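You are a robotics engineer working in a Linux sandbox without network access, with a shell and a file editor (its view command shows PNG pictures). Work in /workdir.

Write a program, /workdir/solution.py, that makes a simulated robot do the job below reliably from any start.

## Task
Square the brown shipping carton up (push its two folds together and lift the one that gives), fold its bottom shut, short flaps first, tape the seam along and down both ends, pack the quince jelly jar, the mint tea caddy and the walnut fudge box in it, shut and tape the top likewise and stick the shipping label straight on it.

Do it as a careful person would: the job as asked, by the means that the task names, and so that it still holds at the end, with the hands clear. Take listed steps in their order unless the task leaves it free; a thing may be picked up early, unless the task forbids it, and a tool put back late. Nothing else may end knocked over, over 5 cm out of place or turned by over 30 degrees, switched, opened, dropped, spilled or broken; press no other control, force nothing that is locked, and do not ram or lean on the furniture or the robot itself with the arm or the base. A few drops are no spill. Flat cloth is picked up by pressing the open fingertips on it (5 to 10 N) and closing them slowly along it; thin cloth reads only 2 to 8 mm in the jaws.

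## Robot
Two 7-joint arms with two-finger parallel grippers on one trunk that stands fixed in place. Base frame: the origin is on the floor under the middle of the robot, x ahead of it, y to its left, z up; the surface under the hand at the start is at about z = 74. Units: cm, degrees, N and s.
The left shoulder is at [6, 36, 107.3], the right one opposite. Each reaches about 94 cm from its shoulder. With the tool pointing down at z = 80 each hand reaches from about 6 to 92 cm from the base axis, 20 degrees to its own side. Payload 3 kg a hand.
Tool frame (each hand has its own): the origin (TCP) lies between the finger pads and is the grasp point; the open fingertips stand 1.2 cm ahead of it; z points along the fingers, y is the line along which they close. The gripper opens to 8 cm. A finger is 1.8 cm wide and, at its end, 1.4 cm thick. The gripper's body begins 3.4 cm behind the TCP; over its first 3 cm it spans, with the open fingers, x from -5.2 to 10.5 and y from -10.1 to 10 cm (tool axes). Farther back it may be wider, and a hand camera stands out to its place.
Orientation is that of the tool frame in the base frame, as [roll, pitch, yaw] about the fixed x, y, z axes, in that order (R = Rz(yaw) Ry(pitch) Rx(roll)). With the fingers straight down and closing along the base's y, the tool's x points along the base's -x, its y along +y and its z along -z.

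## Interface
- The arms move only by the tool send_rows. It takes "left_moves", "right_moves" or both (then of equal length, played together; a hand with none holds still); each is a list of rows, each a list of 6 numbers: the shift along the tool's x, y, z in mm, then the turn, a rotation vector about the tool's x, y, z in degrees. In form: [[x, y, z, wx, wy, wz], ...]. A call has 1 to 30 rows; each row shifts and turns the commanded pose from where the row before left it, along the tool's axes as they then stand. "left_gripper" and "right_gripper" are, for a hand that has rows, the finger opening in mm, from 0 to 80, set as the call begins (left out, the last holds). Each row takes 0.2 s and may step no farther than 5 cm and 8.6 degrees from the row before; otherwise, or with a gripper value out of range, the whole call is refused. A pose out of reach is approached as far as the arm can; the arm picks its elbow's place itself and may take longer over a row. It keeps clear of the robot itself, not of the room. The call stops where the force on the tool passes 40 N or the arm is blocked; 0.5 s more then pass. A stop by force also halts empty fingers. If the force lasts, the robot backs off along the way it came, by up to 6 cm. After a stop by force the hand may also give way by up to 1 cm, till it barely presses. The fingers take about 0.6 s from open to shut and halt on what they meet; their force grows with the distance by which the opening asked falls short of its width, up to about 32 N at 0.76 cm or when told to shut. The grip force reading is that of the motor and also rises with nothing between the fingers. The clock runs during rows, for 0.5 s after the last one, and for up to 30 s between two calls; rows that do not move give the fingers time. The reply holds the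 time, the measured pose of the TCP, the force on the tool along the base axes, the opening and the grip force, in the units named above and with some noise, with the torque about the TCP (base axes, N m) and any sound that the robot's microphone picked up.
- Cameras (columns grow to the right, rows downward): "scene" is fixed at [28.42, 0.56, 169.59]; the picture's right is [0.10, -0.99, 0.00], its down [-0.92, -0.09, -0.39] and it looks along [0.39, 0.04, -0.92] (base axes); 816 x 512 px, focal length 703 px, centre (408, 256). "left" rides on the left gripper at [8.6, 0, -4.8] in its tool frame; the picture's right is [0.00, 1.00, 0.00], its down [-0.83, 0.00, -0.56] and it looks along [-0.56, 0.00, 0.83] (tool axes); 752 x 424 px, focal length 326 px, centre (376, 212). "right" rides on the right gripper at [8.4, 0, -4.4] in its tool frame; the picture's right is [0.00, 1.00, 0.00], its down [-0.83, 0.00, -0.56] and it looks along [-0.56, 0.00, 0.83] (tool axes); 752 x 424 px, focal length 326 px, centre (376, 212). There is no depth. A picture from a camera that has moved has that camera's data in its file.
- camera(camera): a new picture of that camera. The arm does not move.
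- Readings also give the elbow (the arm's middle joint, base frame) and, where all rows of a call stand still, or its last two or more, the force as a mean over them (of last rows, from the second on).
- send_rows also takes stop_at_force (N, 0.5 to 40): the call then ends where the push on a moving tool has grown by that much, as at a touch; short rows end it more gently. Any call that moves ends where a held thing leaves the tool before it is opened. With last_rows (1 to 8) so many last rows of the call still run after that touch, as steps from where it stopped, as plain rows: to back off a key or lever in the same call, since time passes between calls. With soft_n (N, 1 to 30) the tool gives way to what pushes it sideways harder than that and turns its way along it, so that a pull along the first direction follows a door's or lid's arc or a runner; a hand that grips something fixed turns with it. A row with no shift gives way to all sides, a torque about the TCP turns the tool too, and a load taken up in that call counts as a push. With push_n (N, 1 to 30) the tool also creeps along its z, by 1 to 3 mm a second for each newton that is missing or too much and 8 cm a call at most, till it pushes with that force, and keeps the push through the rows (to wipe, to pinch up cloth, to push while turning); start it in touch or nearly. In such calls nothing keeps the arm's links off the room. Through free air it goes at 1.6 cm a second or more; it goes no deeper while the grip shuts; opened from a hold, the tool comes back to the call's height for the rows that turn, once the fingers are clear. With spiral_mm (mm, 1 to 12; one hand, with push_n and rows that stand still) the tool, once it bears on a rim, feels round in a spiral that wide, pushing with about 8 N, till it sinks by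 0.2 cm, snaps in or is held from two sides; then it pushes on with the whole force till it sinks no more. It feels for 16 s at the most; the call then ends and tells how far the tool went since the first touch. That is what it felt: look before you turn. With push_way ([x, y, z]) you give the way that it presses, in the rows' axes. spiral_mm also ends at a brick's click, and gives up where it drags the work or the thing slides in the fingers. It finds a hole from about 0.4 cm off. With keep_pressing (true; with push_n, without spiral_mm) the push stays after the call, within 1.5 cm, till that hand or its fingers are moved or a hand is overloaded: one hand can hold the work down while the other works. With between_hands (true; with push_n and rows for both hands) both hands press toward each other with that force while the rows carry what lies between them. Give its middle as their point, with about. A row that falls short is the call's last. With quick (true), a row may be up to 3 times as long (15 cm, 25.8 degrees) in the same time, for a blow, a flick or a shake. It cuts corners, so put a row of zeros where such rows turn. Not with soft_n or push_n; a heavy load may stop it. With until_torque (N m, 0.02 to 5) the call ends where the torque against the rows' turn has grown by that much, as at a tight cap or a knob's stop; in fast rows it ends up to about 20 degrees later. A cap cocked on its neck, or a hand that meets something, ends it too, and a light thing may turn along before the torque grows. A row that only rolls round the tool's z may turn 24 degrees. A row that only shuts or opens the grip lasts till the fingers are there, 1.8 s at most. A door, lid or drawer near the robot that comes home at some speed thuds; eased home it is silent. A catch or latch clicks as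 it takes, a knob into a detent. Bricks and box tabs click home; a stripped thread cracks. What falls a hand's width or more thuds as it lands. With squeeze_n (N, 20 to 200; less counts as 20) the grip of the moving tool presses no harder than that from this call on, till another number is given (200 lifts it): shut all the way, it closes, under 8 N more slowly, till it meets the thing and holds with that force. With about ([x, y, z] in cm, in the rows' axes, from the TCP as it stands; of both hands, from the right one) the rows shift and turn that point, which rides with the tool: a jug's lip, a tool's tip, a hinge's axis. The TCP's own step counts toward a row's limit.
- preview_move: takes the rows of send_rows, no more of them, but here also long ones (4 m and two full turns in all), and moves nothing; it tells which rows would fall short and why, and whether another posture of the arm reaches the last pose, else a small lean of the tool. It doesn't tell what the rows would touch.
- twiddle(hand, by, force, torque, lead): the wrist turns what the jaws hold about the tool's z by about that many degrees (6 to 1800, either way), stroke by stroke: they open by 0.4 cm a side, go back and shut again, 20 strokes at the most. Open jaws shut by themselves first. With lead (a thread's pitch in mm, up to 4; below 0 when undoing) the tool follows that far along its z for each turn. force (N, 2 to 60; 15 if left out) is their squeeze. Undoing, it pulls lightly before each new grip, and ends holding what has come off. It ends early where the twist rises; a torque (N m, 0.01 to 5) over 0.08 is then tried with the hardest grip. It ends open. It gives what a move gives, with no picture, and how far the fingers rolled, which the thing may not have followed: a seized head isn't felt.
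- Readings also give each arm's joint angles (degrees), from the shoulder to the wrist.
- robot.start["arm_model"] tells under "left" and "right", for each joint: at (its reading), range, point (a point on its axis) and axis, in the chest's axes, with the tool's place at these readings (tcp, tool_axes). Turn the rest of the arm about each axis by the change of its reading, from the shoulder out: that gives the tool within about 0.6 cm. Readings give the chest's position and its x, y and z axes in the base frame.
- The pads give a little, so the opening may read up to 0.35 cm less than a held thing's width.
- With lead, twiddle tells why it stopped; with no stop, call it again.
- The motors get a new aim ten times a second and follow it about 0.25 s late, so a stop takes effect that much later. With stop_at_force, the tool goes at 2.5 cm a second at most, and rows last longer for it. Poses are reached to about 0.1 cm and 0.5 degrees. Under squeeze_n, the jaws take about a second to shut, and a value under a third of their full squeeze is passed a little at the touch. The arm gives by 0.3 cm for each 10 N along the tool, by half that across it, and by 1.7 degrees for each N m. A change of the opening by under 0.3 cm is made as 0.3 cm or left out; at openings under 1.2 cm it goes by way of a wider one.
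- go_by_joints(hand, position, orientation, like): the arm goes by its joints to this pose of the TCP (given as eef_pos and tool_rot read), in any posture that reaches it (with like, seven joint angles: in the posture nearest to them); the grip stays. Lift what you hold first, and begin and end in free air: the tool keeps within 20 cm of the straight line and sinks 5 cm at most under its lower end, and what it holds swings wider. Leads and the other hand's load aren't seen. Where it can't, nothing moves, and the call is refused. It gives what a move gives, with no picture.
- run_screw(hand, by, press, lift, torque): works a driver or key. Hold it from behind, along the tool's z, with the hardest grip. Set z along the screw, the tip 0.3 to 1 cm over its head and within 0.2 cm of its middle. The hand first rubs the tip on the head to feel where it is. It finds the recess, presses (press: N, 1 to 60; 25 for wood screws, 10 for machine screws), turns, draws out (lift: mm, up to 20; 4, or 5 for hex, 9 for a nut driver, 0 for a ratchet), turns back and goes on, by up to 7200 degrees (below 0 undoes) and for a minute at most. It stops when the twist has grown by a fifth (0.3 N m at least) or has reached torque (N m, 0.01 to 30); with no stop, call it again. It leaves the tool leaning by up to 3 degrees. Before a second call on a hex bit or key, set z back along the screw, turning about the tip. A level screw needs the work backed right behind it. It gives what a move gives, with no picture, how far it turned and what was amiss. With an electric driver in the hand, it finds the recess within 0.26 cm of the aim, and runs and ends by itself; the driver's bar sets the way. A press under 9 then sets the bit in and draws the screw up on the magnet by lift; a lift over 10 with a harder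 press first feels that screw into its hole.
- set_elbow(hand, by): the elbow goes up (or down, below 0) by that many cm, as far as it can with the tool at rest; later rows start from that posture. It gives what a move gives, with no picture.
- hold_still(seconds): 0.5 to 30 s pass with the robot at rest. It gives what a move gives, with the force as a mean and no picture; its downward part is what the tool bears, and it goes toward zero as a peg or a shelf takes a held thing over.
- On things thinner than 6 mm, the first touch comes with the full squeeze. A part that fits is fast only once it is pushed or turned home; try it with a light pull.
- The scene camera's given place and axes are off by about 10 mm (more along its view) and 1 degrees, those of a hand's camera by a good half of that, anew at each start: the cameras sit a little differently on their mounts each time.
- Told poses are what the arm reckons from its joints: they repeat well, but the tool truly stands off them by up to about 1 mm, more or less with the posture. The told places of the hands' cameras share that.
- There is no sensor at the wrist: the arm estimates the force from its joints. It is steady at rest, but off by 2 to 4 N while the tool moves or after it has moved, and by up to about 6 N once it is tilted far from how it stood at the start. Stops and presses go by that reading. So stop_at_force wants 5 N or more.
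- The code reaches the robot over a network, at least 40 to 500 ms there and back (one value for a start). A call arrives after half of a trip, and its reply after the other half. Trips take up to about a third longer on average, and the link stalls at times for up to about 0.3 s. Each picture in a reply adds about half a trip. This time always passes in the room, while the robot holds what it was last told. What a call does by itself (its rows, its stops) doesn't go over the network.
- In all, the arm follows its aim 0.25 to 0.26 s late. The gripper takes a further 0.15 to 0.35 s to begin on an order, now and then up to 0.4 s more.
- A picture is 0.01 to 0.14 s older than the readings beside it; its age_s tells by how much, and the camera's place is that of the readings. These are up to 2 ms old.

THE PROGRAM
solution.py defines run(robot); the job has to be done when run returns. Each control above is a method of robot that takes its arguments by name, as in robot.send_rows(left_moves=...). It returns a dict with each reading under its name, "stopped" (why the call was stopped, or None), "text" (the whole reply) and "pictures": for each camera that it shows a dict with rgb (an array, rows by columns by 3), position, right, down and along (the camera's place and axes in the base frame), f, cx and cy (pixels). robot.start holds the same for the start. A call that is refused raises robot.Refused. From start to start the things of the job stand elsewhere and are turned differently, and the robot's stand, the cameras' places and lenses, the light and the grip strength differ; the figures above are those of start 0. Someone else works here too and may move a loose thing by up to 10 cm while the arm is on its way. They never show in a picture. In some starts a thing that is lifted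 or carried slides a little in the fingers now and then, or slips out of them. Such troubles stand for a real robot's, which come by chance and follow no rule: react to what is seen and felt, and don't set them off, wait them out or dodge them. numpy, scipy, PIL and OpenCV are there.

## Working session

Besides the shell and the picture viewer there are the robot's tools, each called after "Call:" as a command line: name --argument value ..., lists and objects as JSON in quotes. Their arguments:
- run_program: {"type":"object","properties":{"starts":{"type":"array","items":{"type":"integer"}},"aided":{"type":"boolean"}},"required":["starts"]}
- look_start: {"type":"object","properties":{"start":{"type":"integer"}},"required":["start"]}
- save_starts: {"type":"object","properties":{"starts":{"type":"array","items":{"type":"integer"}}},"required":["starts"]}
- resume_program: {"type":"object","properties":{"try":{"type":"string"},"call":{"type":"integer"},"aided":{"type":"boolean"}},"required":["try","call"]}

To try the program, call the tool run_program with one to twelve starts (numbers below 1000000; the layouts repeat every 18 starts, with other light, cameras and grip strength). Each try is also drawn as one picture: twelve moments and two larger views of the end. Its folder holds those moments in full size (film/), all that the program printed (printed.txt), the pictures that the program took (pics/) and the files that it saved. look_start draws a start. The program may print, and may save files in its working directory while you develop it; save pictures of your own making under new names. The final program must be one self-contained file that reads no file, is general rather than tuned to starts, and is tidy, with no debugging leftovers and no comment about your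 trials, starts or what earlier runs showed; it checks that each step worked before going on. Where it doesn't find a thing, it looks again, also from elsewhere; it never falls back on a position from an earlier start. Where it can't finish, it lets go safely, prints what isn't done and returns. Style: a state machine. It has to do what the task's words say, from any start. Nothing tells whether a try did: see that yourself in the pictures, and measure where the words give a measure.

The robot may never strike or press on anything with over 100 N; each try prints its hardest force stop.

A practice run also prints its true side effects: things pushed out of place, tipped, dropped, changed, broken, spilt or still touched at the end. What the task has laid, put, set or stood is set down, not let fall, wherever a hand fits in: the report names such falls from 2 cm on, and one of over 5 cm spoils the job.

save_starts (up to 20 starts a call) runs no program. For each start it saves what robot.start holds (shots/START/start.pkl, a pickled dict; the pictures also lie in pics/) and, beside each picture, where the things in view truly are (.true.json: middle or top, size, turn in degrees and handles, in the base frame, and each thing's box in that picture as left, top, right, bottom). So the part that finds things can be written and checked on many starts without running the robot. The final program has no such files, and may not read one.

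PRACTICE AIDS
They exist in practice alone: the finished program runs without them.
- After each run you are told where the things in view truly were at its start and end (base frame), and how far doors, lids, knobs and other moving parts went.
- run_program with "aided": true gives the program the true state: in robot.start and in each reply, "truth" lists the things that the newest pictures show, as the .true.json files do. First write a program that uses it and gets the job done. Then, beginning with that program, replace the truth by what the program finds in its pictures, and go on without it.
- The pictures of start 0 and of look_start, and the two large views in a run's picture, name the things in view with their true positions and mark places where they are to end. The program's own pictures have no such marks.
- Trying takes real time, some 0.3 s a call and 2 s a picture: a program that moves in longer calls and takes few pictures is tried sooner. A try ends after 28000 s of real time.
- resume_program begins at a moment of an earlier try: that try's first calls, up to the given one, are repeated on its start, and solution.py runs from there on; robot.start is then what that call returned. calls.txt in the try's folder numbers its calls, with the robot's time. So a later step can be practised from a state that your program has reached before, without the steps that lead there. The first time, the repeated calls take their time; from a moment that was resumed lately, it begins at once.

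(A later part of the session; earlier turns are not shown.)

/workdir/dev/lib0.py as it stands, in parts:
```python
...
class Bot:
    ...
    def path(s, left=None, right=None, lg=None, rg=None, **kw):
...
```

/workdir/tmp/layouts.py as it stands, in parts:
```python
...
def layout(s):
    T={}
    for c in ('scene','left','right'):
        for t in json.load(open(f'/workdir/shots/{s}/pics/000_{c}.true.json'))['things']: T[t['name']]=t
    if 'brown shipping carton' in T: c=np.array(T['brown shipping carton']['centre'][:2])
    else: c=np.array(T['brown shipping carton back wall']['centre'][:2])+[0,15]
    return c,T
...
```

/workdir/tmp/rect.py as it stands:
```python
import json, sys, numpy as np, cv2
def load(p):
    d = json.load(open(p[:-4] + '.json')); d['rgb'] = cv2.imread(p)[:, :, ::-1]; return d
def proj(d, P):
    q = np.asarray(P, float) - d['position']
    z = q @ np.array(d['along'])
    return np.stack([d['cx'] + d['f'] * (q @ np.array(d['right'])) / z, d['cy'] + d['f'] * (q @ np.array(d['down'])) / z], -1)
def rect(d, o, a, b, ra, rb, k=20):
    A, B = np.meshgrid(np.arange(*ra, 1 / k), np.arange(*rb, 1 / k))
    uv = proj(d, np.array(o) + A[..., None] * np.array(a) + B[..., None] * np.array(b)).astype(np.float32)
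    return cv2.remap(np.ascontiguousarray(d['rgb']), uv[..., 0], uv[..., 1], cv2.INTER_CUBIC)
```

View /workdir/tmp/m.png

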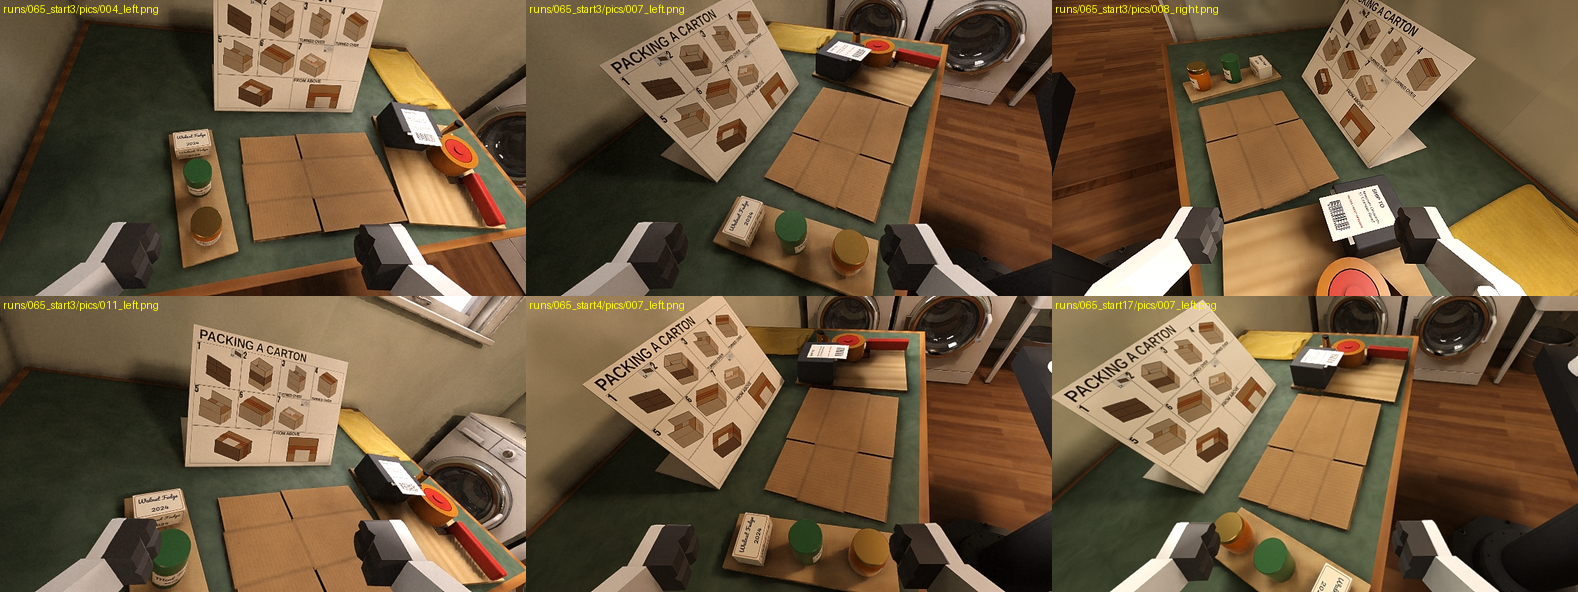

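```bash
cd /workdir && cat > tmp/top.py <<'E'
import sys; sys.path.insert(0,'/workdir/tmp')
from rect import *
from layouts import layout
ims=[]
for f in sys.argv[1:]:
    d=load(f); s=int(f.split('start')[1].split('/')[0])%18 if 'start' in f else int(f.split('/')[1]); c,_=layout(s)
    im=rect(d,[c[0]+60,c[1]+90,74],[0,-1,0],[-1,0,0],(0,170),(0,100),4)[:,:,::-1].copy()
    for y in range(-80,91,10): cv2.putText(im,str(y),((90-y)*4-8,12),0,.35,(0,255,255)); cv2.line(im,((90-y)*4,14),((90-y)*4,400),(90,90,0))
    for x in range(-40,61,10): cv2.putText(im,str(x),(0,(60-x)*4),0,.35,(0,255,255)); cv2.line(im,(20,(60-x)*4),(680,(60-x)*4),(90,90,0))
    ims.append(im)
while len(ims)%2: ims.append(ims[0]*0)
cv2.imwrite('tmp/m.png',np.vstack([np.hstack(ims[i:i+2]) for i in range(0,len(ims),2)]))
E
python tmp/top.py runs/065_start3/pics/004_left.png runs/065_start17/pics/004_left.png shots/7/pics/000_scene.png shots/12/pics/000_scene.png
```

```text
(no output)
```

View /workdir/tmp/m.png

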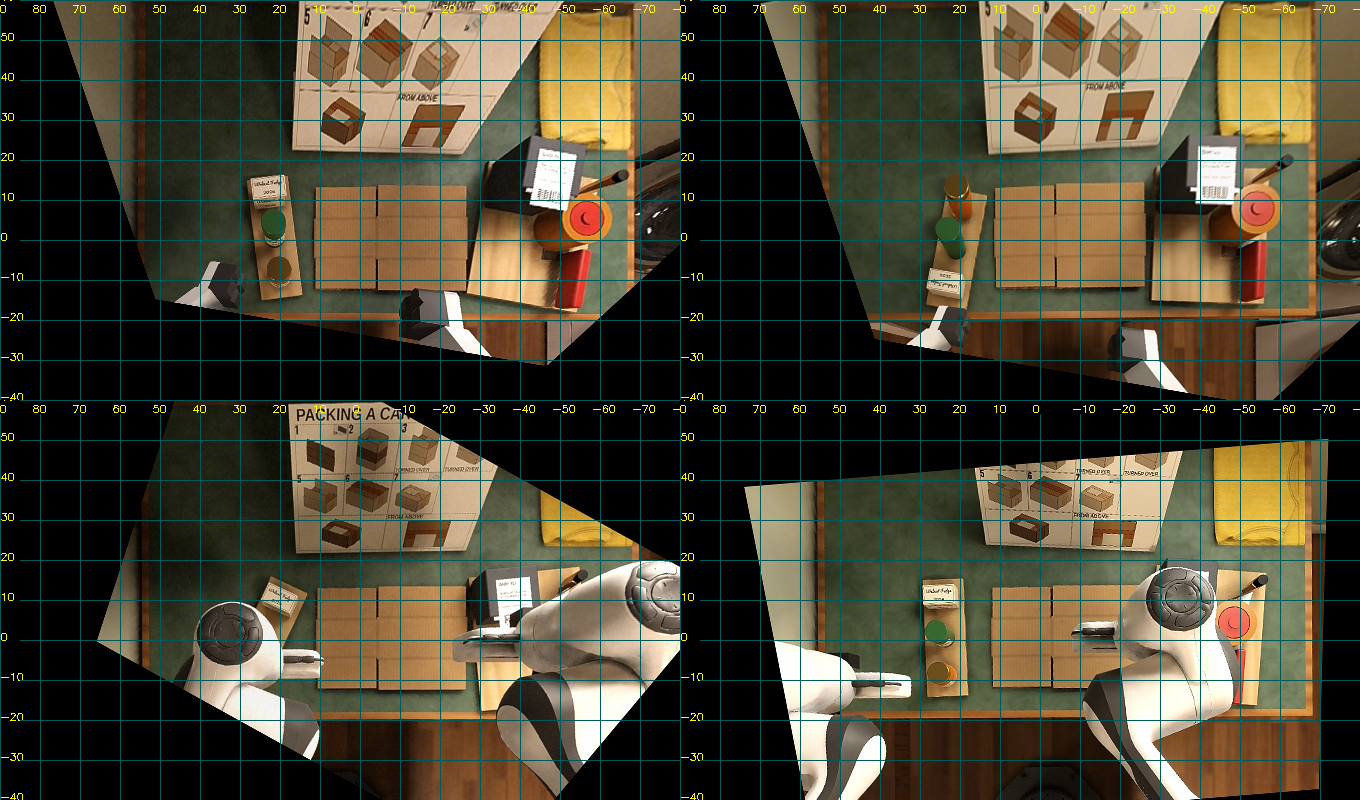

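Call:
run_program --starts '[0,2,3,4,7,8,14,17]' --aided true

```text
start 0: the program ran to its end; ended at 20 s after 21 calls; force stops 0; side effects: none; picture: runs/066_start0/film.png
truly, at the start (base frame, cm): brown shipping carton middle [64.2, 11.5, 74.2], turned -90.0 degrees; quince jelly jar middle [81.8, 33.3, 78.7], turned 83.0 degrees; brown shipping carton inside top [59.7, 11.5, 81.8], turned -90.0 degrees; mint tea caddy middle [72.4, 34.5, 78.9], turned 83.0 degrees; walnut fudge box middle [62.9, 35.7, 77.2], turned 83.0 degrees; shipping label middle [70.7, -21.8, 82.7], turned -86.0 degrees; label feeder middle [73.3, -21.6, 78.9], turned -86.0 degrees; brown shipping carton back wall middle [64.2, -3.5, 75.1], turned to 178.0 degrees (shut 90.0, open 0.0); brown shipping carton back top flap middle [73.1, -3.5, 75.1], turned to 0.0 degrees (shut 90.0, open 0.0); red tape gun middle [63.2, -34.8, 78.1], turned 4.0 degrees; brown shipping carton back bottom flap middle [55.3, -3.5, 75.1], turned to 0.0 degrees (shut 90.0, open 0.0); mailing board middle [64.3, -29.5, 74.6], turned -86.0 degrees; brown shipping carton left bottom flap middle [55.7, 15.0, 74.8], turned to 0.0 degrees (shut 90.0, open 0.0); gift board middle [72.4, 34.5, 74.6], turned 83.0 degrees; brown shipping carton left wall middle [64.2, 15.0, 74.8], turned to 2.0 degrees (shut 90.0, open 0.0); brown shipping carton front bottom flap middle [55.3, 11.5, 74.2], turned to 0.0 degrees (shut 90.0, open 0.0)
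truly, at the end (base frame, cm): brown shipping carton middle [64.2, 11.5, 74.2], turned -90.0 degrees; quince jelly jar middle [81.8, 33.3, 78.7], turned 83.0 degrees; brown shipping carton inside top [59.7, 11.5, 81.8], turned -90.0 degrees; mint tea caddy middle [72.4, 34.5, 78.9], turned 83.0 degrees; walnut fudge box middle [62.9, 35.7, 77.2], turned 83.0 degrees; shipping label middle [70.7, -21.8, 82.7], turned -86.0 degrees; gift board middle [72.4, 34.5, 74.6], turned 83.0 degrees; label feeder middle [73.3, -21.6, 78.9], turned -86.0 degrees; red tape gun middle [63.2, -34.8, 78.1], turned 4.0 degrees; mailing board middle [64.3, -29.5, 74.6], turned -86.0 degrees; brown shipping carton left wall middle [64.2, 15.0, 74.8], turned to 2.0 degrees (shut 90.0, open 0.0); brown shipping carton right wall middle [64.2, -7.0, 74.4], turned to 2.0 degrees (shut 90.0, open 0.0); brown shipping carton left bottom flap middle [55.7, 15.0, 74.8], turned to 0.0 degrees (shut 90.0, open 0.0); brown shipping carton left top flap middle [72.7, 15.0, 74.8], turned to 0.0 degrees (shut 90.0, open 0.0); brown shipping carton right bottom flap middle [55.7, -7.0, 74.4], turned to -0.0 degrees (shut 90.0, open 0.0); brown shipping carton back wall middle [64.2, -3.5, 75.1], turned to 178.0 degrees (shut 90.0, open 0.0)
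truly, parts that move: brown shipping carton back wall turns from 90 (shut) to 0 (open) degrees: 178 at the start, 178 to 178 on the way, 178 at the end; brown shipping carton back top flap turns from 90 (shut) to 0 (open) degrees: 0 at the start, 0 to 0 on the way, 0 at the end; brown shipping carton back bottom flap turns from 90 (shut) to 0 (open) degrees: 0 at the start, 0 to 0 on the way, 0 at the end; brown shipping carton left bottom flap turns from 90 (shut) to 0 (open) degrees: 0 at the start, 0 to 0 on the way, 0 at the end; brown shipping carton left wall turns from 90 (shut) to 0 (open) degrees: 2 at the start, 2 to 2 on the way, 2 at the end; brown shipping carton front bottom flap turns from 90 (shut) to 0 (open) degrees: 0 at the start, 0 to 0 on the way, 0 at the end; brown shipping carton right bottom flap turns from 90 (shut) to 0 (open) degrees: -0 at the start, -0 to -0 on the way, -0 at the end; brown shipping carton right wall turns from 90 (shut) to 0 (open) degrees: 2 at the start, 2 to 2 on the way, 2 at the end
0 [0.1 0.2] [0.1 0.2] 1 [0.1 0.1] [0.1 0.3] 2 [0.1 0.3] [0.1 0.2] 3 [0.1 0.3] [0.1 0.3] 19.5

start 2: the program ran to its end; ended at 21 s after 21 calls; force stops 0; side effects: none; picture: runs/066_start2/film.png
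truly, at the start (base frame, cm): brown shipping carton middle [69.2, 1.5, 74.2], turned -90.0 degrees; quince jelly jar middle [80.8, 21.1, 78.7], turned 69.0 degrees; brown shipping carton inside top [64.7, 1.5, 81.8], turned -90.0 degrees; mint tea caddy middle [71.9, 24.6, 78.9], turned 69.0 degrees; walnut fudge box middle [63.1, 28.0, 77.2], turned 69.0 degrees; shipping label middle [79.1, -34.9, 82.7], turned -98.0 degrees; gift board middle [71.9, 24.6, 74.6], turned 69.0 degrees; brown shipping carton back bottom flap middle [60.3, -13.5, 75.1], turned to 0.0 degrees (shut 90.0, open 0.0); brown shipping carton left bottom flap middle [60.7, 5.0, 74.8], turned to 0.0 degrees (shut 90.0, open 0.0); brown shipping carton back wall middle [69.2, -13.5, 75.1], turned to 178.0 degrees (shut 90.0, open 0.0); brown shipping carton left wall middle [69.2, 5.0, 74.8], turned to 2.0 degrees (shut 90.0, open 0.0); brown shipping carton front bottom flap middle [60.3, 1.5, 74.2], turned to 0.0 degrees (shut 90.0, open 0.0); brown shipping carton back top flap middle [78.1, -13.5, 75.1], turned to 0.0 degrees (shut 90.0, open 0.0); brown shipping carton left top flap middle [77.7, 5.0, 74.8], turned to 0.0 degrees (shut 90.0, open 0.0); label feeder middle [81.7, -35.3, 78.9], turned -98.0 degrees
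truly, at the end (base frame, cm): brown shipping carton middle [69.2, 1.5, 74.2], turned -90.0 degrees; quince jelly jar middle [80.8, 21.1, 78.7], turned 69.0 degrees; brown shipping carton inside top [64.7, 1.5, 81.8], turned -90.0 degrees; mint tea caddy middle [71.9, 24.6, 78.9], turned 69.0 degrees; walnut fudge box middle [63.1, 28.0, 77.2], turned 69.0 degrees; shipping label middle [79.1, -34.9, 82.7], turned -98.0 degrees; gift board middle [71.9, 24.6, 74.6], turned 69.0 degrees; label feeder middle [81.7, -35.3, 78.9], turned -98.0 degrees; red tape gun middle [69.0, -46.0, 78.1], turned -8.0 degrees; mailing board middle [71.2, -41.1, 74.6], turned -98.0 degrees; brown shipping carton left bottom flap middle [60.7, 5.0, 74.8], turned to 0.0 degrees (shut 90.0, open 0.0); brown shipping carton left wall middle [69.2, 5.0, 74.8], turned to 2.0 degrees (shut 90.0, open 0.0); brown shipping carton right wall middle [69.2, -17.0, 74.4], turned to 2.0 degrees (shut 90.0, open 0.0); brown shipping carton right top flap middle [77.7, -17.0, 74.4], turned to -0.0 degrees (shut 90.0, open 0.0); brown shipping carton back wall middle [69.2, -13.5, 75.1], turned to 178.0 degrees (shut 90.0, open 0.0); brown shipping carton back top flap middle [78.1, -13.5, 75.1], turned to 0.0 degrees (shut 90.0, open 0.0)
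truly, parts that move: brown shipping carton back bottom flap turns from 90 (shut) to 0 (open) degrees: 0 at the start, 0 to 0 on the way, 0 at the end; brown shipping carton left bottom flap turns from 90 (shut) to 0 (open) degrees: 0 at the start, 0 to 0 on the way, 0 at the end; brown shipping carton back wall turns from 90 (shut) to 0 (open) degrees: 178 at the start, 178 to 178 on the way, 178 at the end; brown shipping carton left wall turns from 90 (shut) to 0 (open) degrees: 2 at the start, 2 to 2 on the way, 2 at the end; brown shipping carton front bottom flap turns from 90 (shut) to 0 (open) degrees: 0 at the start, 0 to 0 on the way, 0 at the end; brown shipping carton back top flap turns from 90 (shut) to 0 (open) degrees: 0 at the start, 0 to 0 on the way, 0 at the end; brown shipping carton left top flap turns from 90 (shut) to 0 (open) degrees: 0 at the start, 0 to 0 on the way, 0 at the end; brown shipping carton right bottom flap turns from 90 (shut) to 0 (open) degrees: -0 at the start, -0 to -0 on the way, -0 at the end
0 [0.  0.2] [0.  0.3] 1 [0.  0.2] [0.1 0.2] 2 [0.1 0.2] [0.1 0.2] 3 [0.  0.2] [0.1 0.1] 21.1

start 3: the program ran to its end; ended at 25 s after 21 calls; force stops 0; side effects: none; picture: runs/066_start3/film.png
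truly, at the start (base frame, cm): brown shipping carton middle [64.2, 6.5, 74.2], turned -90.0 degrees; quince jelly jar middle [54.6, 26.0, 78.7], turned -83.0 degrees; brown shipping carton inside top [59.7, 6.5, 81.8], turned -90.0 degrees; mint tea caddy middle [64.0, 27.2, 78.9], turned -83.0 degrees; walnut fudge box middle [73.5, 28.5, 77.2], turned -83.0 degrees; shipping label middle [73.0, -29.9, 82.7], turned -100.0 degrees; brown shipping carton back wall middle [64.2, -8.5, 75.1], turned to 178.0 degrees (shut 90.0, open 0.0); brown shipping carton back bottom flap middle [55.3, -8.5, 75.1], turned to 0.0 degrees (shut 90.0, open 0.0); brown shipping carton back top flap middle [73.1, -8.5, 75.1], turned to 0.0 degrees (shut 90.0, open 0.0); label feeder middle [75.5, -30.3, 78.9], turned -100.0 degrees; gift board middle [64.0, 27.2, 74.6], turned -83.0 degrees; brown shipping carton front bottom flap middle [55.3, 6.5, 74.2], turned to 0.0 degrees (shut 90.0, open 0.0); mailing board middle [64.9, -35.8, 74.6], turned -100.0 degrees; brown shipping carton front top flap middle [73.1, 6.5, 74.2], turned to 0.0 degrees (shut 90.0, open 0.0); brown shipping carton left wall middle [64.2, 10.0, 74.8], turned to 2.0 degrees (shut 90.0, open 0.0); red tape gun middle [62.6, -40.6, 78.1], turned -10.0 degrees
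truly, at the end (base frame, cm): brown shipping carton middle [64.2, 6.5, 74.2], turned -90.0 degrees; quince jelly jar middle [54.6, 26.0, 78.7], turned -83.0 degrees; brown shipping carton inside top [59.7, 6.5, 81.8], turned -90.0 degrees; mint tea caddy middle [64.0, 27.2, 78.9], turned -83.0 degrees; walnut fudge box middle [73.5, 28.5, 77.2], turned -83.0 degrees; shipping label middle [73.0, -29.9, 82.7], turned -100.0 degrees; gift board middle [64.0, 27.2, 74.6], turned -83.0 degrees; label feeder middle [75.5, -30.3, 78.9], turned -100.0 degrees; red tape gun middle [62.6, -40.6, 78.1], turned -10.0 degrees; mailing board middle [64.9, -35.8, 74.6], turned -100.0 degrees; brown shipping carton left top flap middle [72.7, 10.0, 74.8], turned to 0.0 degrees (shut 90.0, open 0.0); brown shipping carton left wall middle [64.2, 10.0, 74.8], turned to 2.0 degrees (shut 90.0, open 0.0); brown shipping carton front top flap middle [73.1, 6.5, 74.2], turned to 0.0 degrees (shut 90.0, open 0.0); brown shipping carton right wall middle [64.2, -12.0, 74.4], turned to 2.0 degrees (shut 90.0, open 0.0); brown shipping carton right top flap middle [72.7, -12.0, 74.4], turned to -0.0 degrees (shut 90.0, open 0.0); brown shipping carton left bottom flap middle [55.7, 10.0, 74.8], turned to 0.0 degrees (shut 90.0, open 0.0)
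truly, parts that move: brown shipping carton back wall turns from 90 (shut) to 0 (open) degrees: 178 at the start, 178 to 178 on the way, 178 at the end; brown shipping carton back bottom flap turns from 90 (shut) to 0 (open) degrees: 0 at the start, 0 to 0 on the way, 0 at the end; brown shipping carton back top flap turns from 90 (shut) to 0 (open) degrees: 0 at the start, 0 to 0 on the way, 0 at the end; brown shipping carton front bottom flap turns from 90 (shut) to 0 (open) degrees: 0 at the start, 0 to 0 on the way, 0 at the end; brown shipping carton front top flap turns from 90 (shut) to 0 (open) degrees: 0 at the start, 0 to 0 on the way, 0 at the end; brown shipping carton left wall turns from 90 (shut) to 0 (open) degrees: 2 at the start, 2 to 2 on the way, 2 at the end; brown shipping carton left bottom flap turns from 90 (shut) to 0 (open) degrees: 0 at the start, 0 to 0 on the way, 0 at the end; brown shipping carton right bottom flap turns from 90 (shut) to 0 (open) degrees: -0 at the start, -0 to -0 on the way, -0 at the end
0 [0.  0.2] [0.  0.3] 1 [0.1 0.3] [0.1 0.3] 2 [0.  0.1] [0.1 0.2] 3 [0.1 0.3] [0.1 0.1] 24.7

start 4: the program ran to its end; ended at 30 s after 21 calls; force stops 0; side effects: none; picture: runs/066_start4/film.png
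truly, at the start (base frame, cm): brown shipping carton middle [64.2, 11.5, 74.2], turned -90.0 degrees; quince jelly jar middle [54.5, 29.8, 78.7], turned -80.0 degrees; brown shipping carton inside top [59.7, 11.5, 81.8], turned -90.0 degrees; mint tea caddy middle [63.9, 31.3, 78.9], turned -80.0 degrees; walnut fudge box middle [73.2, 32.9, 77.2], turned -80.0 degrees; shipping label middle [73.3, -22.8, 82.7], turned -86.0 degrees; brown shipping carton back bottom flap middle [55.3, -3.5, 75.1], turned to 0.0 degrees (shut 90.0, open 0.0); gift board middle [63.9, 31.3, 74.6], turned -80.0 degrees; brown shipping carton front bottom flap middle [55.3, 11.5, 74.2], turned to 0.0 degrees (shut 90.0, open 0.0); brown shipping carton left bottom flap middle [55.7, 15.0, 74.8], turned to 0.0 degrees (shut 90.0, open 0.0); brown shipping carton back wall middle [64.2, -3.5, 75.1], turned to 178.0 degrees (shut 90.0, open 0.0); brown shipping carton left wall middle [64.2, 15.0, 74.8], turned to 2.0 degrees (shut 90.0, open 0.0); brown shipping carton back top flap middle [73.1, -3.5, 75.1], turned to 0.0 degrees (shut 90.0, open 0.0)
truly, at the end (base frame, cm): brown shipping carton middle [64.2, 11.5, 74.2], turned -90.0 degrees; quince jelly jar middle [54.5, 29.8, 78.7], turned -80.0 degrees; brown shipping carton inside top [59.7, 11.5, 81.8], turned -90.0 degrees; mint tea caddy middle [63.9, 31.3, 78.9], turned -80.0 degrees; walnut fudge box middle [73.2, 32.9, 77.2], turned -80.0 degrees; shipping label middle [73.3, -22.8, 82.7], turned -86.0 degrees; gift board middle [63.9, 31.3, 74.6], turned -80.0 degrees; label feeder middle [75.9, -22.6, 78.9], turned -86.0 degrees; red tape gun middle [65.8, -35.7, 78.1], turned 4.0 degrees; mailing board middle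 [66.9, -30.5, 74.6], turned -86.0 degrees; brown shipping carton left top flap middle [72.7, 15.0, 74.8], turned to 0.0 degrees (shut 90.0, open 0.0); brown shipping carton left wall middle [64.2, 15.0, 74.8], turned to 2.0 degrees (shut 90.0, open 0.0); brown shipping carton front top flap middle [73.1, 11.5, 74.2], turned to 0.0 degrees (shut 90.0, open 0.0); brown shipping carton right wall middle [64.2, -7.0, 74.4], turned to 2.0 degrees (shut 90.0, open 0.0); brown shipping carton right top flap middle [72.7, -7.0, 74.4], turned to -0.0 degrees (shut 90.0, open 0.0); brown shipping carton back wall middle [64.2, -3.5, 75.1], turned to 178.0 degrees (shut 90.0, open 0.0)
truly, parts that move: brown shipping carton back bottom flap turns from 90 (shut) to 0 (open) degrees: 0 at the start, 0 to 0 on the way, 0 at the end; brown shipping carton front bottom flap turns from 90 (shut) to 0 (open) degrees: 0 at the start, 0 to 0 on the way, 0 at the end; brown shipping carton left bottom flap turns from 90 (shut) to 0 (open) degrees: 0 at the start, 0 to 0 on the way, 0 at the end; brown shipping carton back wall turns from 90 (shut) to 0 (open) degrees: 178 at the start, 178 to 178 on the way, 178 at the end; brown shipping carton left wall turns from 90 (shut) to 0 (open) degrees: 2 at the start, 2 to 2 on the way, 2 at the end; brown shipping carton back top flap turns from 90 (shut) to 0 (open) degrees: 0 at the start, 0 to 0 on the way, 0 at the end; brown shipping carton right bottom flap turns from 90 (shut) to 0 (open) degrees: -0 at the start, -0 to -0 on the way, -0 at the end; brown shipping carton right wall turns from 90 (shut) to 0 (open) degrees: 2 at the start, 2 to 2 on the way, 2 at the end
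0 [0.  0.3] [0.1 0.1] 1 [0.  0.2] [0.1 0.1] 2 [0.  0.4] [0.1 0.3] 3 [0.1 0.2] [0.  0.3] 29.2

start 7: the program ran to its end; ended at 20 s after 21 calls; force stops 0; side effects: none; picture: runs/066_start7/film.png
truly, at the start (base frame, cm): brown shipping carton middle [64.2, -3.5, 74.2], turned -90.0 degrees; quince jelly jar middle [55.7, 24.4, 78.7], turned -115.0 degrees; brown shipping carton inside top [59.7, -3.5, 81.8], turned -90.0 degrees; mint tea caddy middle [64.3, 20.4, 78.9], turned -115.0 degrees; walnut fudge box middle [72.9, 16.4, 77.2], turned -115.0 degrees; shipping label middle [70.2, -37.4, 82.7], turned -84.0 degrees; gift board middle [64.3, 20.4, 74.6], turned -115.0 degrees; brown shipping carton left bottom flap middle [55.7, 0.0, 74.8], turned to 0.0 degrees (shut 90.0, open 0.0); brown shipping carton back bottom flap middle [55.3, -18.5, 75.1], turned to 0.0 degrees (shut 90.0, open 0.0); brown shipping carton left wall middle [64.2, 0.0, 74.8], turned to 2.0 degrees (shut 90.0, open 0.0); brown shipping carton front bottom flap middle [55.3, -3.5, 74.2], turned to 0.0 degrees (shut 90.0, open 0.0); brown shipping carton back wall middle [64.2, -18.5, 75.1], turned to 178.0 degrees (shut 90.0, open 0.0); brown shipping carton left top flap middle [72.7, 0.0, 74.8], turned to 0.0 degrees (shut 90.0, open 0.0); label feeder middle [72.8, -37.1, 78.9], turned -84.0 degrees; brown shipping carton back top flap middle [73.1, -18.5, 75.1], turned to 0.0 degrees (shut 90.0, open 0.0); brown shipping carton front top flap middle [73.1, -3.5, 74.2], turned to 0.0 degrees (shut 90.0, open 0.0)
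truly, at the end (base frame, cm): brown shipping carton middle [64.2, -3.5, 74.2], turned -90.0 degrees; quince jelly jar middle [55.7, 24.4, 78.7], turned -115.0 degrees; brown shipping carton inside top [59.7, -3.5, 81.8], turned -90.0 degrees; mint tea caddy middle [64.3, 20.4, 78.9], turned -115.0 degrees; walnut fudge box middle [72.9, 16.4, 77.2], turned -115.0 degrees; shipping label middle [70.2, -37.4, 82.7], turned -84.0 degrees; gift board middle [64.3, 20.4, 74.6], turned -115.0 degrees; label feeder middle [72.8, -37.1, 78.9], turned -84.0 degrees; red tape gun middle [63.0, -50.5, 78.1], turned 6.0 degrees; brown shipping carton left top flap middle [72.7, 0.0, 74.8], turned to 0.0 degrees (shut 90.0, open 0.0); mailing board middle [63.9, -45.2, 74.6], turned -84.0 degrees; brown shipping carton left wall middle [64.2, 0.0, 74.8], turned to 2.0 degrees (shut 90.0, open 0.0); brown shipping carton front top flap middle [73.1, -3.5, 74.2], turned to 0.0 degrees (shut 90.0, open 0.0); brown shipping carton right wall middle [64.2, -22.0, 74.4], turned to 2.0 degrees (shut 90.0, open 0.0); brown shipping carton right top flap middle [72.7, -22.0, 74.4], turned to -0.0 degrees (shut 90.0, open 0.0); brown shipping carton right bottom flap middle [55.7, -22.0, 74.4], turned to -0.0 degrees (shut 90.0, open 0.0)
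truly, parts that move: brown shipping carton left bottom flap turns from 90 (shut) to 0 (open) degrees: 0 at the start, 0 to 0 on the way, 0 at the end; brown shipping carton back bottom flap turns from 90 (shut) to 0 (open) degrees: 0 at the start, 0 to 0 on the way, 0 at the end; brown shipping carton left wall turns from 90 (shut) to 0 (open) degrees: 2 at the start, 2 to 2 on the way, 2 at the end; brown shipping carton front bottom flap turns from 90 (shut) to 0 (open) degrees: 0 at the start, 0 to 0 on the way, 0 at the end; brown shipping carton back wall turns from 90 (shut) to 0 (open) degrees: 178 at the start, 178 to 178 on the way, 178 at the end; brown shipping carton left top flap turns from 90 (shut) to 0 (open) degrees: 0 at the start, 0 to 0 on the way, 0 at the end; brown shipping carton back top flap turns from 90 (shut) to 0 (open) degrees: 0 at the start, 0 to 0 on the way, 0 at the end; brown shipping carton front top flap turns from 90 (shut) to 0 (open) degrees: 0 at the start, 0 to 0 on the way, 0 at the end
0 [0.1 0.3] [0.  0.2] 1 [0.1 0.2] [0.1 0.2] 2 [0.  0.3] [0.1 0.2] 3 [0.1 0.2] [0.1 0.1] 20.0

start 8: the program ran to its end; ended at 22 s after 21 calls; force stops 0; side effects: none; picture: runs/066_start8/film.png
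truly, at the start (base frame, cm): brown shipping carton middle [64.2, 6.5, 74.2], turned -90.0 degrees; quince jelly jar middle [70.9, 27.8, 78.7], turned 96.0 degrees; brown shipping carton inside top [59.7, 6.5, 81.8], turned -90.0 degrees; mint tea caddy middle [61.4, 26.8, 78.9], turned 96.0 degrees; walnut fudge box middle [52.0, 25.8, 77.2], turned 96.0 degrees; shipping label middle [72.3, -28.4, 82.7], turned -90.0 degrees; label feeder middle [74.9, -28.4, 78.9], turned -90.0 degrees; gift board middle [61.4, 26.8, 74.6], turned 96.0 degrees; red tape gun middle [63.8, -40.7, 78.1], turned 0.0 degrees; brown shipping carton right wall middle [64.2, -12.0, 74.4], turned to 2.0 degrees (shut 90.0, open 0.0); mailing board middle [65.3, -35.5, 74.6], turned -90.0 degrees; brown shipping carton back wall middle [64.2, -8.5, 75.1], turned to 178.0 degrees (shut 90.0, open 0.0); brown shipping carton back top flap middle [73.1, -8.5, 75.1], turned to 0.0 degrees (shut 90.0, open 0.0); brown shipping carton back bottom flap middle [55.3, -8.5, 75.1], turned to 0.0 degrees (shut 90.0, open 0.0); brown shipping carton left bottom flap middle [55.7, 10.0, 74.8], turned to 0.0 degrees (shut 90.0, open 0.0); brown shipping carton left wall middle [64.2, 10.0, 74.8], turned to 2.0 degrees (shut 90.0, open 0.0)
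truly, at the end (base frame, cm): brown shipping carton middle [64.2, 6.5, 74.2], turned -90.0 degrees; quince jelly jar middle [70.9, 27.8, 78.7], turned 96.0 degrees; brown shipping carton inside top [59.7, 6.5, 81.8], turned -90.0 degrees; mint tea caddy middle [61.4, 26.8, 78.9], turned 96.0 degrees; walnut fudge box middle [52.0, 25.8, 77.2], turned 96.0 degrees; shipping label middle [72.3, -28.4, 82.7], turned -90.0 degrees; gift board middle [61.4, 26.8, 74.6], turned 96.0 degrees; label feeder middle [74.9, -28.4, 78.9], turned -90.0 degrees; red tape gun middle [63.8, -40.7, 78.1], turned 0.0 degrees; brown shipping carton left bottom flap middle [55.7, 10.0, 74.8], turned to 0.0 degrees (shut 90.0, open 0.0); mailing board middle [65.3, -35.5, 74.6], turned -90.0 degrees; brown shipping carton left wall middle [64.2, 10.0, 74.8], turned to 2.0 degrees (shut 90.0, open 0.0); brown shipping carton front bottom flap middle [55.3, 6.5, 74.2], turned to 0.0 degrees (shut 90.0, open 0.0); brown shipping carton right wall middle [64.2, -12.0, 74.4], turned to 2.0 degrees (shut 90.0, open 0.0); brown shipping carton right top flap middle [72.7, -12.0, 74.4], turned to -0.0 degrees (shut 90.0, open 0.0); brown shipping carton back wall middle [64.2, -8.5, 75.1], turned to 178.0 degrees (shut 90.0, open 0.0)
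truly, parts that move: brown shipping carton right wall turns from 90 (shut) to 0 (open) degrees: 2 at the start, 2 to 2 on the way, 2 at the end; brown shipping carton back wall turns from 90 (shut) to 0 (open) degrees: 178 at the start, 178 to 178 on the way, 178 at the end; brown shipping carton back top flap turns from 90 (shut) to 0 (open) degrees: 0 at the start, 0 to 0 on the way, 0 at the end; brown shipping carton back bottom flap turns from 90 (shut) to 0 (open) degrees: 0 at the start, 0 to 0 on the way, 0 at the end; brown shipping carton left bottom flap turns from 90 (shut) to 0 (open) degrees: 0 at the start, 0 to 0 on the way, 0 at the end; brown shipping carton left wall turns from 90 (shut) to 0 (open) degrees: 2 at the start, 2 to 2 on the way, 2 at the end; brown shipping carton right bottom flap turns from 90 (shut) to 0 (open) degrees: -0 at the start, -0 to -0 on the way, -0 at the end; brown shipping carton front bottom flap turns from 90 (shut) to 0 (open) degrees: 0 at the start, 0 to 0 on the way, 0 at the end
0 [0.  0.2] [0.  0.2] 1 [0.1 0.3] [0.  0.2] 2 [0.1 0.4] [0.1 0.2] 3 [0.2 0.1] [0.1 0.2] 21.9

start 14: the program ran to its end; ended at 28 s after 21 calls; force stops 0; side effects: none; picture: runs/066_start14/film.png
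truly, at the start (base frame, cm): brown shipping carton middle [69.2, -3.5, 74.2], turned -90.0 degrees; quince jelly jar middle [59.7, 19.7, 78.7], turned -90.0 degrees; brown shipping carton inside top [64.7, -3.5, 81.8], turned -90.0 degrees; mint tea caddy middle [69.2, 19.7, 78.9], turned -90.0 degrees; walnut fudge box middle [78.7, 19.8, 77.2], turned -90.0 degrees; shipping label middle [77.9, -37.9, 82.7], turned -94.0 degrees; brown shipping carton right bottom flap middle [60.7, -22.0, 74.4], turned to -0.0 degrees (shut 90.0, open 0.0); brown shipping carton back bottom flap middle [60.3, -18.5, 75.1], turned to 0.0 degrees (shut 90.0, open 0.0); brown shipping carton back wall middle [69.2, -18.5, 75.1], turned to 178.0 degrees (shut 90.0, open 0.0); gift board middle [69.2, 19.7, 74.6], turned -90.0 degrees; brown shipping carton back top flap middle [78.1, -18.5, 75.1], turned to 0.0 degrees (shut 90.0, open 0.0); brown shipping carton left bottom flap middle [60.7, 0.0, 74.8], turned to 0.0 degrees (shut 90.0, open 0.0); label feeder middle [80.5, -38.1, 78.9], turned -94.0 degrees; mailing board middle [70.5, -44.6, 74.6], turned -94.0 degrees; brown shipping carton front bottom flap middle [60.3, -3.5, 74.2], turned to 0.0 degrees (shut 90.0, open 0.0); red tape gun middle [68.7, -49.7, 78.1], turned -4.0 degrees
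truly, at the end (base frame, cm): brown shipping carton middle [69.2, -3.5, 74.2], turned -90.0 degrees; quince jelly jar middle [59.7, 19.7, 78.7], turned -90.0 degrees; brown shipping carton inside top [64.7, -3.5, 81.8], turned -90.0 degrees; mint tea caddy middle [69.2, 19.7, 78.9], turned -90.0 degrees; walnut fudge box middle [78.7, 19.8, 77.2], turned -90.0 degrees; shipping label middle [77.9, -37.9, 82.7], turned -94.0 degrees; gift board middle [69.2, 19.7, 74.6], turned -90.0 degrees; label feeder middle [80.5, -38.1, 78.9], turned -94.0 degrees; red tape gun middle [68.7, -49.7, 78.1], turned -4.0 degrees; mailing board middle [70.5, -44.6, 74.6], turned -94.0 degrees; brown shipping carton left top flap middle [77.7, 0.0, 74.8], turned to 0.0 degrees (shut 90.0, open 0.0); brown shipping carton left wall middle [69.2, 0.0, 74.8], turned to 2.0 degrees (shut 90.0, open 0.0); brown shipping carton right wall middle [69.2, -22.0, 74.4], turned to 2.0 degrees (shut 90.0, open 0.0); brown shipping carton right top flap middle [77.7, -22.0, 74.4], turned to -0.0 degrees (shut 90.0, open 0.0); brown shipping carton front top flap middle [78.1, -3.5, 74.2], turned to 0.0 degrees (shut 90.0, open 0.0); brown shipping carton back wall middle [69.2, -18.5, 75.1], turned to 178.0 degrees (shut 90.0, open 0.0)
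truly, parts that move: brown shipping carton right bottom flap turns from 90 (shut) to 0 (open) degrees: -0 at the start, -0 to -0 on the way, -0 at the end; brown shipping carton back bottom flap turns from 90 (shut) to 0 (open) degrees: 0 at the start, 0 to 0 on the way, 0 at the end; brown shipping carton back wall turns from 90 (shut) to 0 (open) degrees: 178 at the start, 178 to 178 on the way, 178 at the end; brown shipping carton back top flap turns from 90 (shut) to 0 (open) degrees: 0 at the start, 0 to 0 on the way, 0 at the end; brown shipping carton left bottom flap turns from 90 (shut) to 0 (open) degrees: 0 at the start, 0 to 0 on the way, 0 at the end; brown shipping carton front bottom flap turns from 90 (shut) to 0 (open) degrees: 0 at the start, 0 to 0 on the way, 0 at the end; brown shipping carton right wall turns from 90 (shut) to 0 (open) degrees: 2 at the start, 2 to 2 on the way, 2 at the end; brown shipping carton right top flap turns from 90 (shut) to 0 (open) degrees: -0 at the start, -0 to -0 on the way, -0 at the end
0 [0.  0.3] [0.1 0.4] 1 [0.1 0.2] [0.  0.1] 2 [0.1 0.2] [0.  0.3] 3 [0.1 0.1] [0.  0.4] 27.7

start 17: the program ran to its end; ended at 24 s after 21 calls; force stops 0; side effects: none; picture: runs/066_start17/film.png
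truly, at the start (base frame, cm): brown shipping carton middle [74.2, 16.5, 74.2], turned -90.0 degrees; quince jelly jar middle [80.4, 35.1, 78.7], turned 79.0 degrees; brown shipping carton inside top [69.7, 16.5, 81.8], turned -90.0 degrees; mint tea caddy middle [71.1, 37.0, 78.9], turned 79.0 degrees; walnut fudge box middle [61.8, 38.8, 77.2], turned 79.0 degrees; shipping label middle [81.3, -18.5, 82.7], turned -92.0 degrees; brown shipping carton back bottom flap middle [65.3, 1.5, 75.1], turned to 0.0 degrees (shut 90.0, open 0.0); brown shipping carton right bottom flap middle [65.7, -2.0, 74.4], turned to -0.0 degrees (shut 90.0, open 0.0); gift board middle [71.1, 37.0, 74.6], turned 79.0 degrees; brown shipping carton left bottom flap middle [65.7, 20.0, 74.8], turned to 0.0 degrees (shut 90.0, open 0.0); brown shipping carton front bottom flap middle [65.3, 16.5, 74.2], turned to 0.0 degrees (shut 90.0, open 0.0)
truly, at the end (base frame, cm): brown shipping carton middle [74.2, 16.5, 74.2], turned -90.0 degrees; quince jelly jar middle [80.4, 35.1, 78.7], turned 79.0 degrees; brown shipping carton inside top [69.7, 16.5, 81.8], turned -90.0 degrees; mint tea caddy middle [71.1, 37.0, 78.9], turned 79.0 degrees; walnut fudge box middle [61.8, 38.8, 77.2], turned 79.0 degrees; shipping label middle [81.3, -18.5, 82.7], turned -92.0 degrees; gift board middle [71.1, 37.0, 74.6], turned 79.0 degrees; label feeder middle [83.9, -18.6, 78.9], turned -92.0 degrees; red tape gun middle [72.3, -30.5, 78.1], turned -2.0 degrees; mailing board middle [74.0, -25.4, 74.6], turned -92.0 degrees; brown shipping carton left bottom flap middle [65.7, 20.0, 74.8], turned to 0.0 degrees (shut 90.0, open 0.0); brown shipping carton left wall middle [74.2, 20.0, 74.8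], turned to 2.0 degrees (shut 90.0, open 0.0); brown shipping carton right wall middle [74.2, -2.0, 74.4], turned to 2.0 degrees (shut 90.0, open 0.0); brown shipping carton front bottom flap middle [65.3, 16.5, 74.2], turned to 0.0 degrees (shut 90.0, open 0.0); brown shipping carton right top flap middle [82.7, -2.0, 74.4], turned to -0.0 degrees (shut 90.0, open 0.0); brown shipping carton right bottom flap middle [65.7, -2.0, 74.4], turned to -0.0 degrees (shut 90.0, open 0.0)
truly, parts that move: brown shipping carton back bottom flap turns from 90 (shut) to 0 (open) degrees: 0 at the start, 0 to 0 on the way, 0 at the end; brown shipping carton right bottom flap turns from 90 (shut) to 0 (open) degrees: -0 at the start, -0 to -0 on the way, -0 at the end; brown shipping carton left bottom flap turns from 90 (shut) to 0 (open) degrees: 0 at the start, 0 to 0 on the way, 0 at the end; brown shipping carton front bottom flap turns from 90 (shut) to 0 (open) degrees: 0 at the start, 0 to 0 on the way, 0 at the end; brown shipping carton left wall turns from 90 (shut) to 0 (open) degrees: 2 at the start, 2 to 2 on the way, 2 at the end; brown shipping carton back wall turns from 90 (shut) to 0 (open) degrees: 178 at the start, 178 to 178 on the way, 178 at the end; brown shipping carton left top flap turns from 90 (shut) to 0 (open) degrees: 0 at the start, 0 to 0 on the way, 0 at the end; brown shipping carton front top flap turns from 90 (shut) to 0 (open) degrees: 0 at the start, 0 to 0 on the way, 0 at the end
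0 [0.1 0. ] [0.  0.3] 1 [0.1 0.2] [0.  0.2] 2 [0.1 0.4] [0.1 0.2] 3 [0.1 0.2] [0.1 0.2] 24.1
```

```bash
cd /workdir && cat > tmp/logs.py <<'E'
import pickle, cv2, numpy as np, glob
def read(path):
    L = pickle.load(open(path + '/log.pkl', 'rb'))
    for d in L:
        if 'png' in d: d['rgb'] = cv2.imdecode(np.frombuffer(d['png'], np.uint8), 1)
    return L
def sheet(ims, cols, scale, out='/workdir/tmp/m.png', labels=None):
    ims = [cv2.resize(i, None, fx=scale, fy=scale, interpolation=cv2.INTER_AREA if scale < 1 else cv2.INTER_CUBIC)[:, :, ::-1].copy() for i in ims]
    h = max(i.shape[0] for i in ims); w = max(i.shape[1] for i in ims)
    M = np.zeros((h * -(-len(ims) // cols), w * cols, 3), np.uint8)
    for k, i in enumerate(ims):
        if labels: cv2.putText(i, str(labels[k]), (3, 12), 0, .42, (0, 255, 255))
        M[k // cols * h:k // cols * h + i.shape[0], k % cols * w:k % cols * w + i.shape[1]] = i
    cv2.imwrite(out, M)
E
python - <<'E'
import sys; sys.path.insert(0,'/workdir/tmp')
from logs import *
L=read('/workdir/runs/066_start3'); sheet([d['rgb'] for d in L],3,.72,labels=[d['tag']+d['cam'] for d in L])
E
```

```text
(no output)
```

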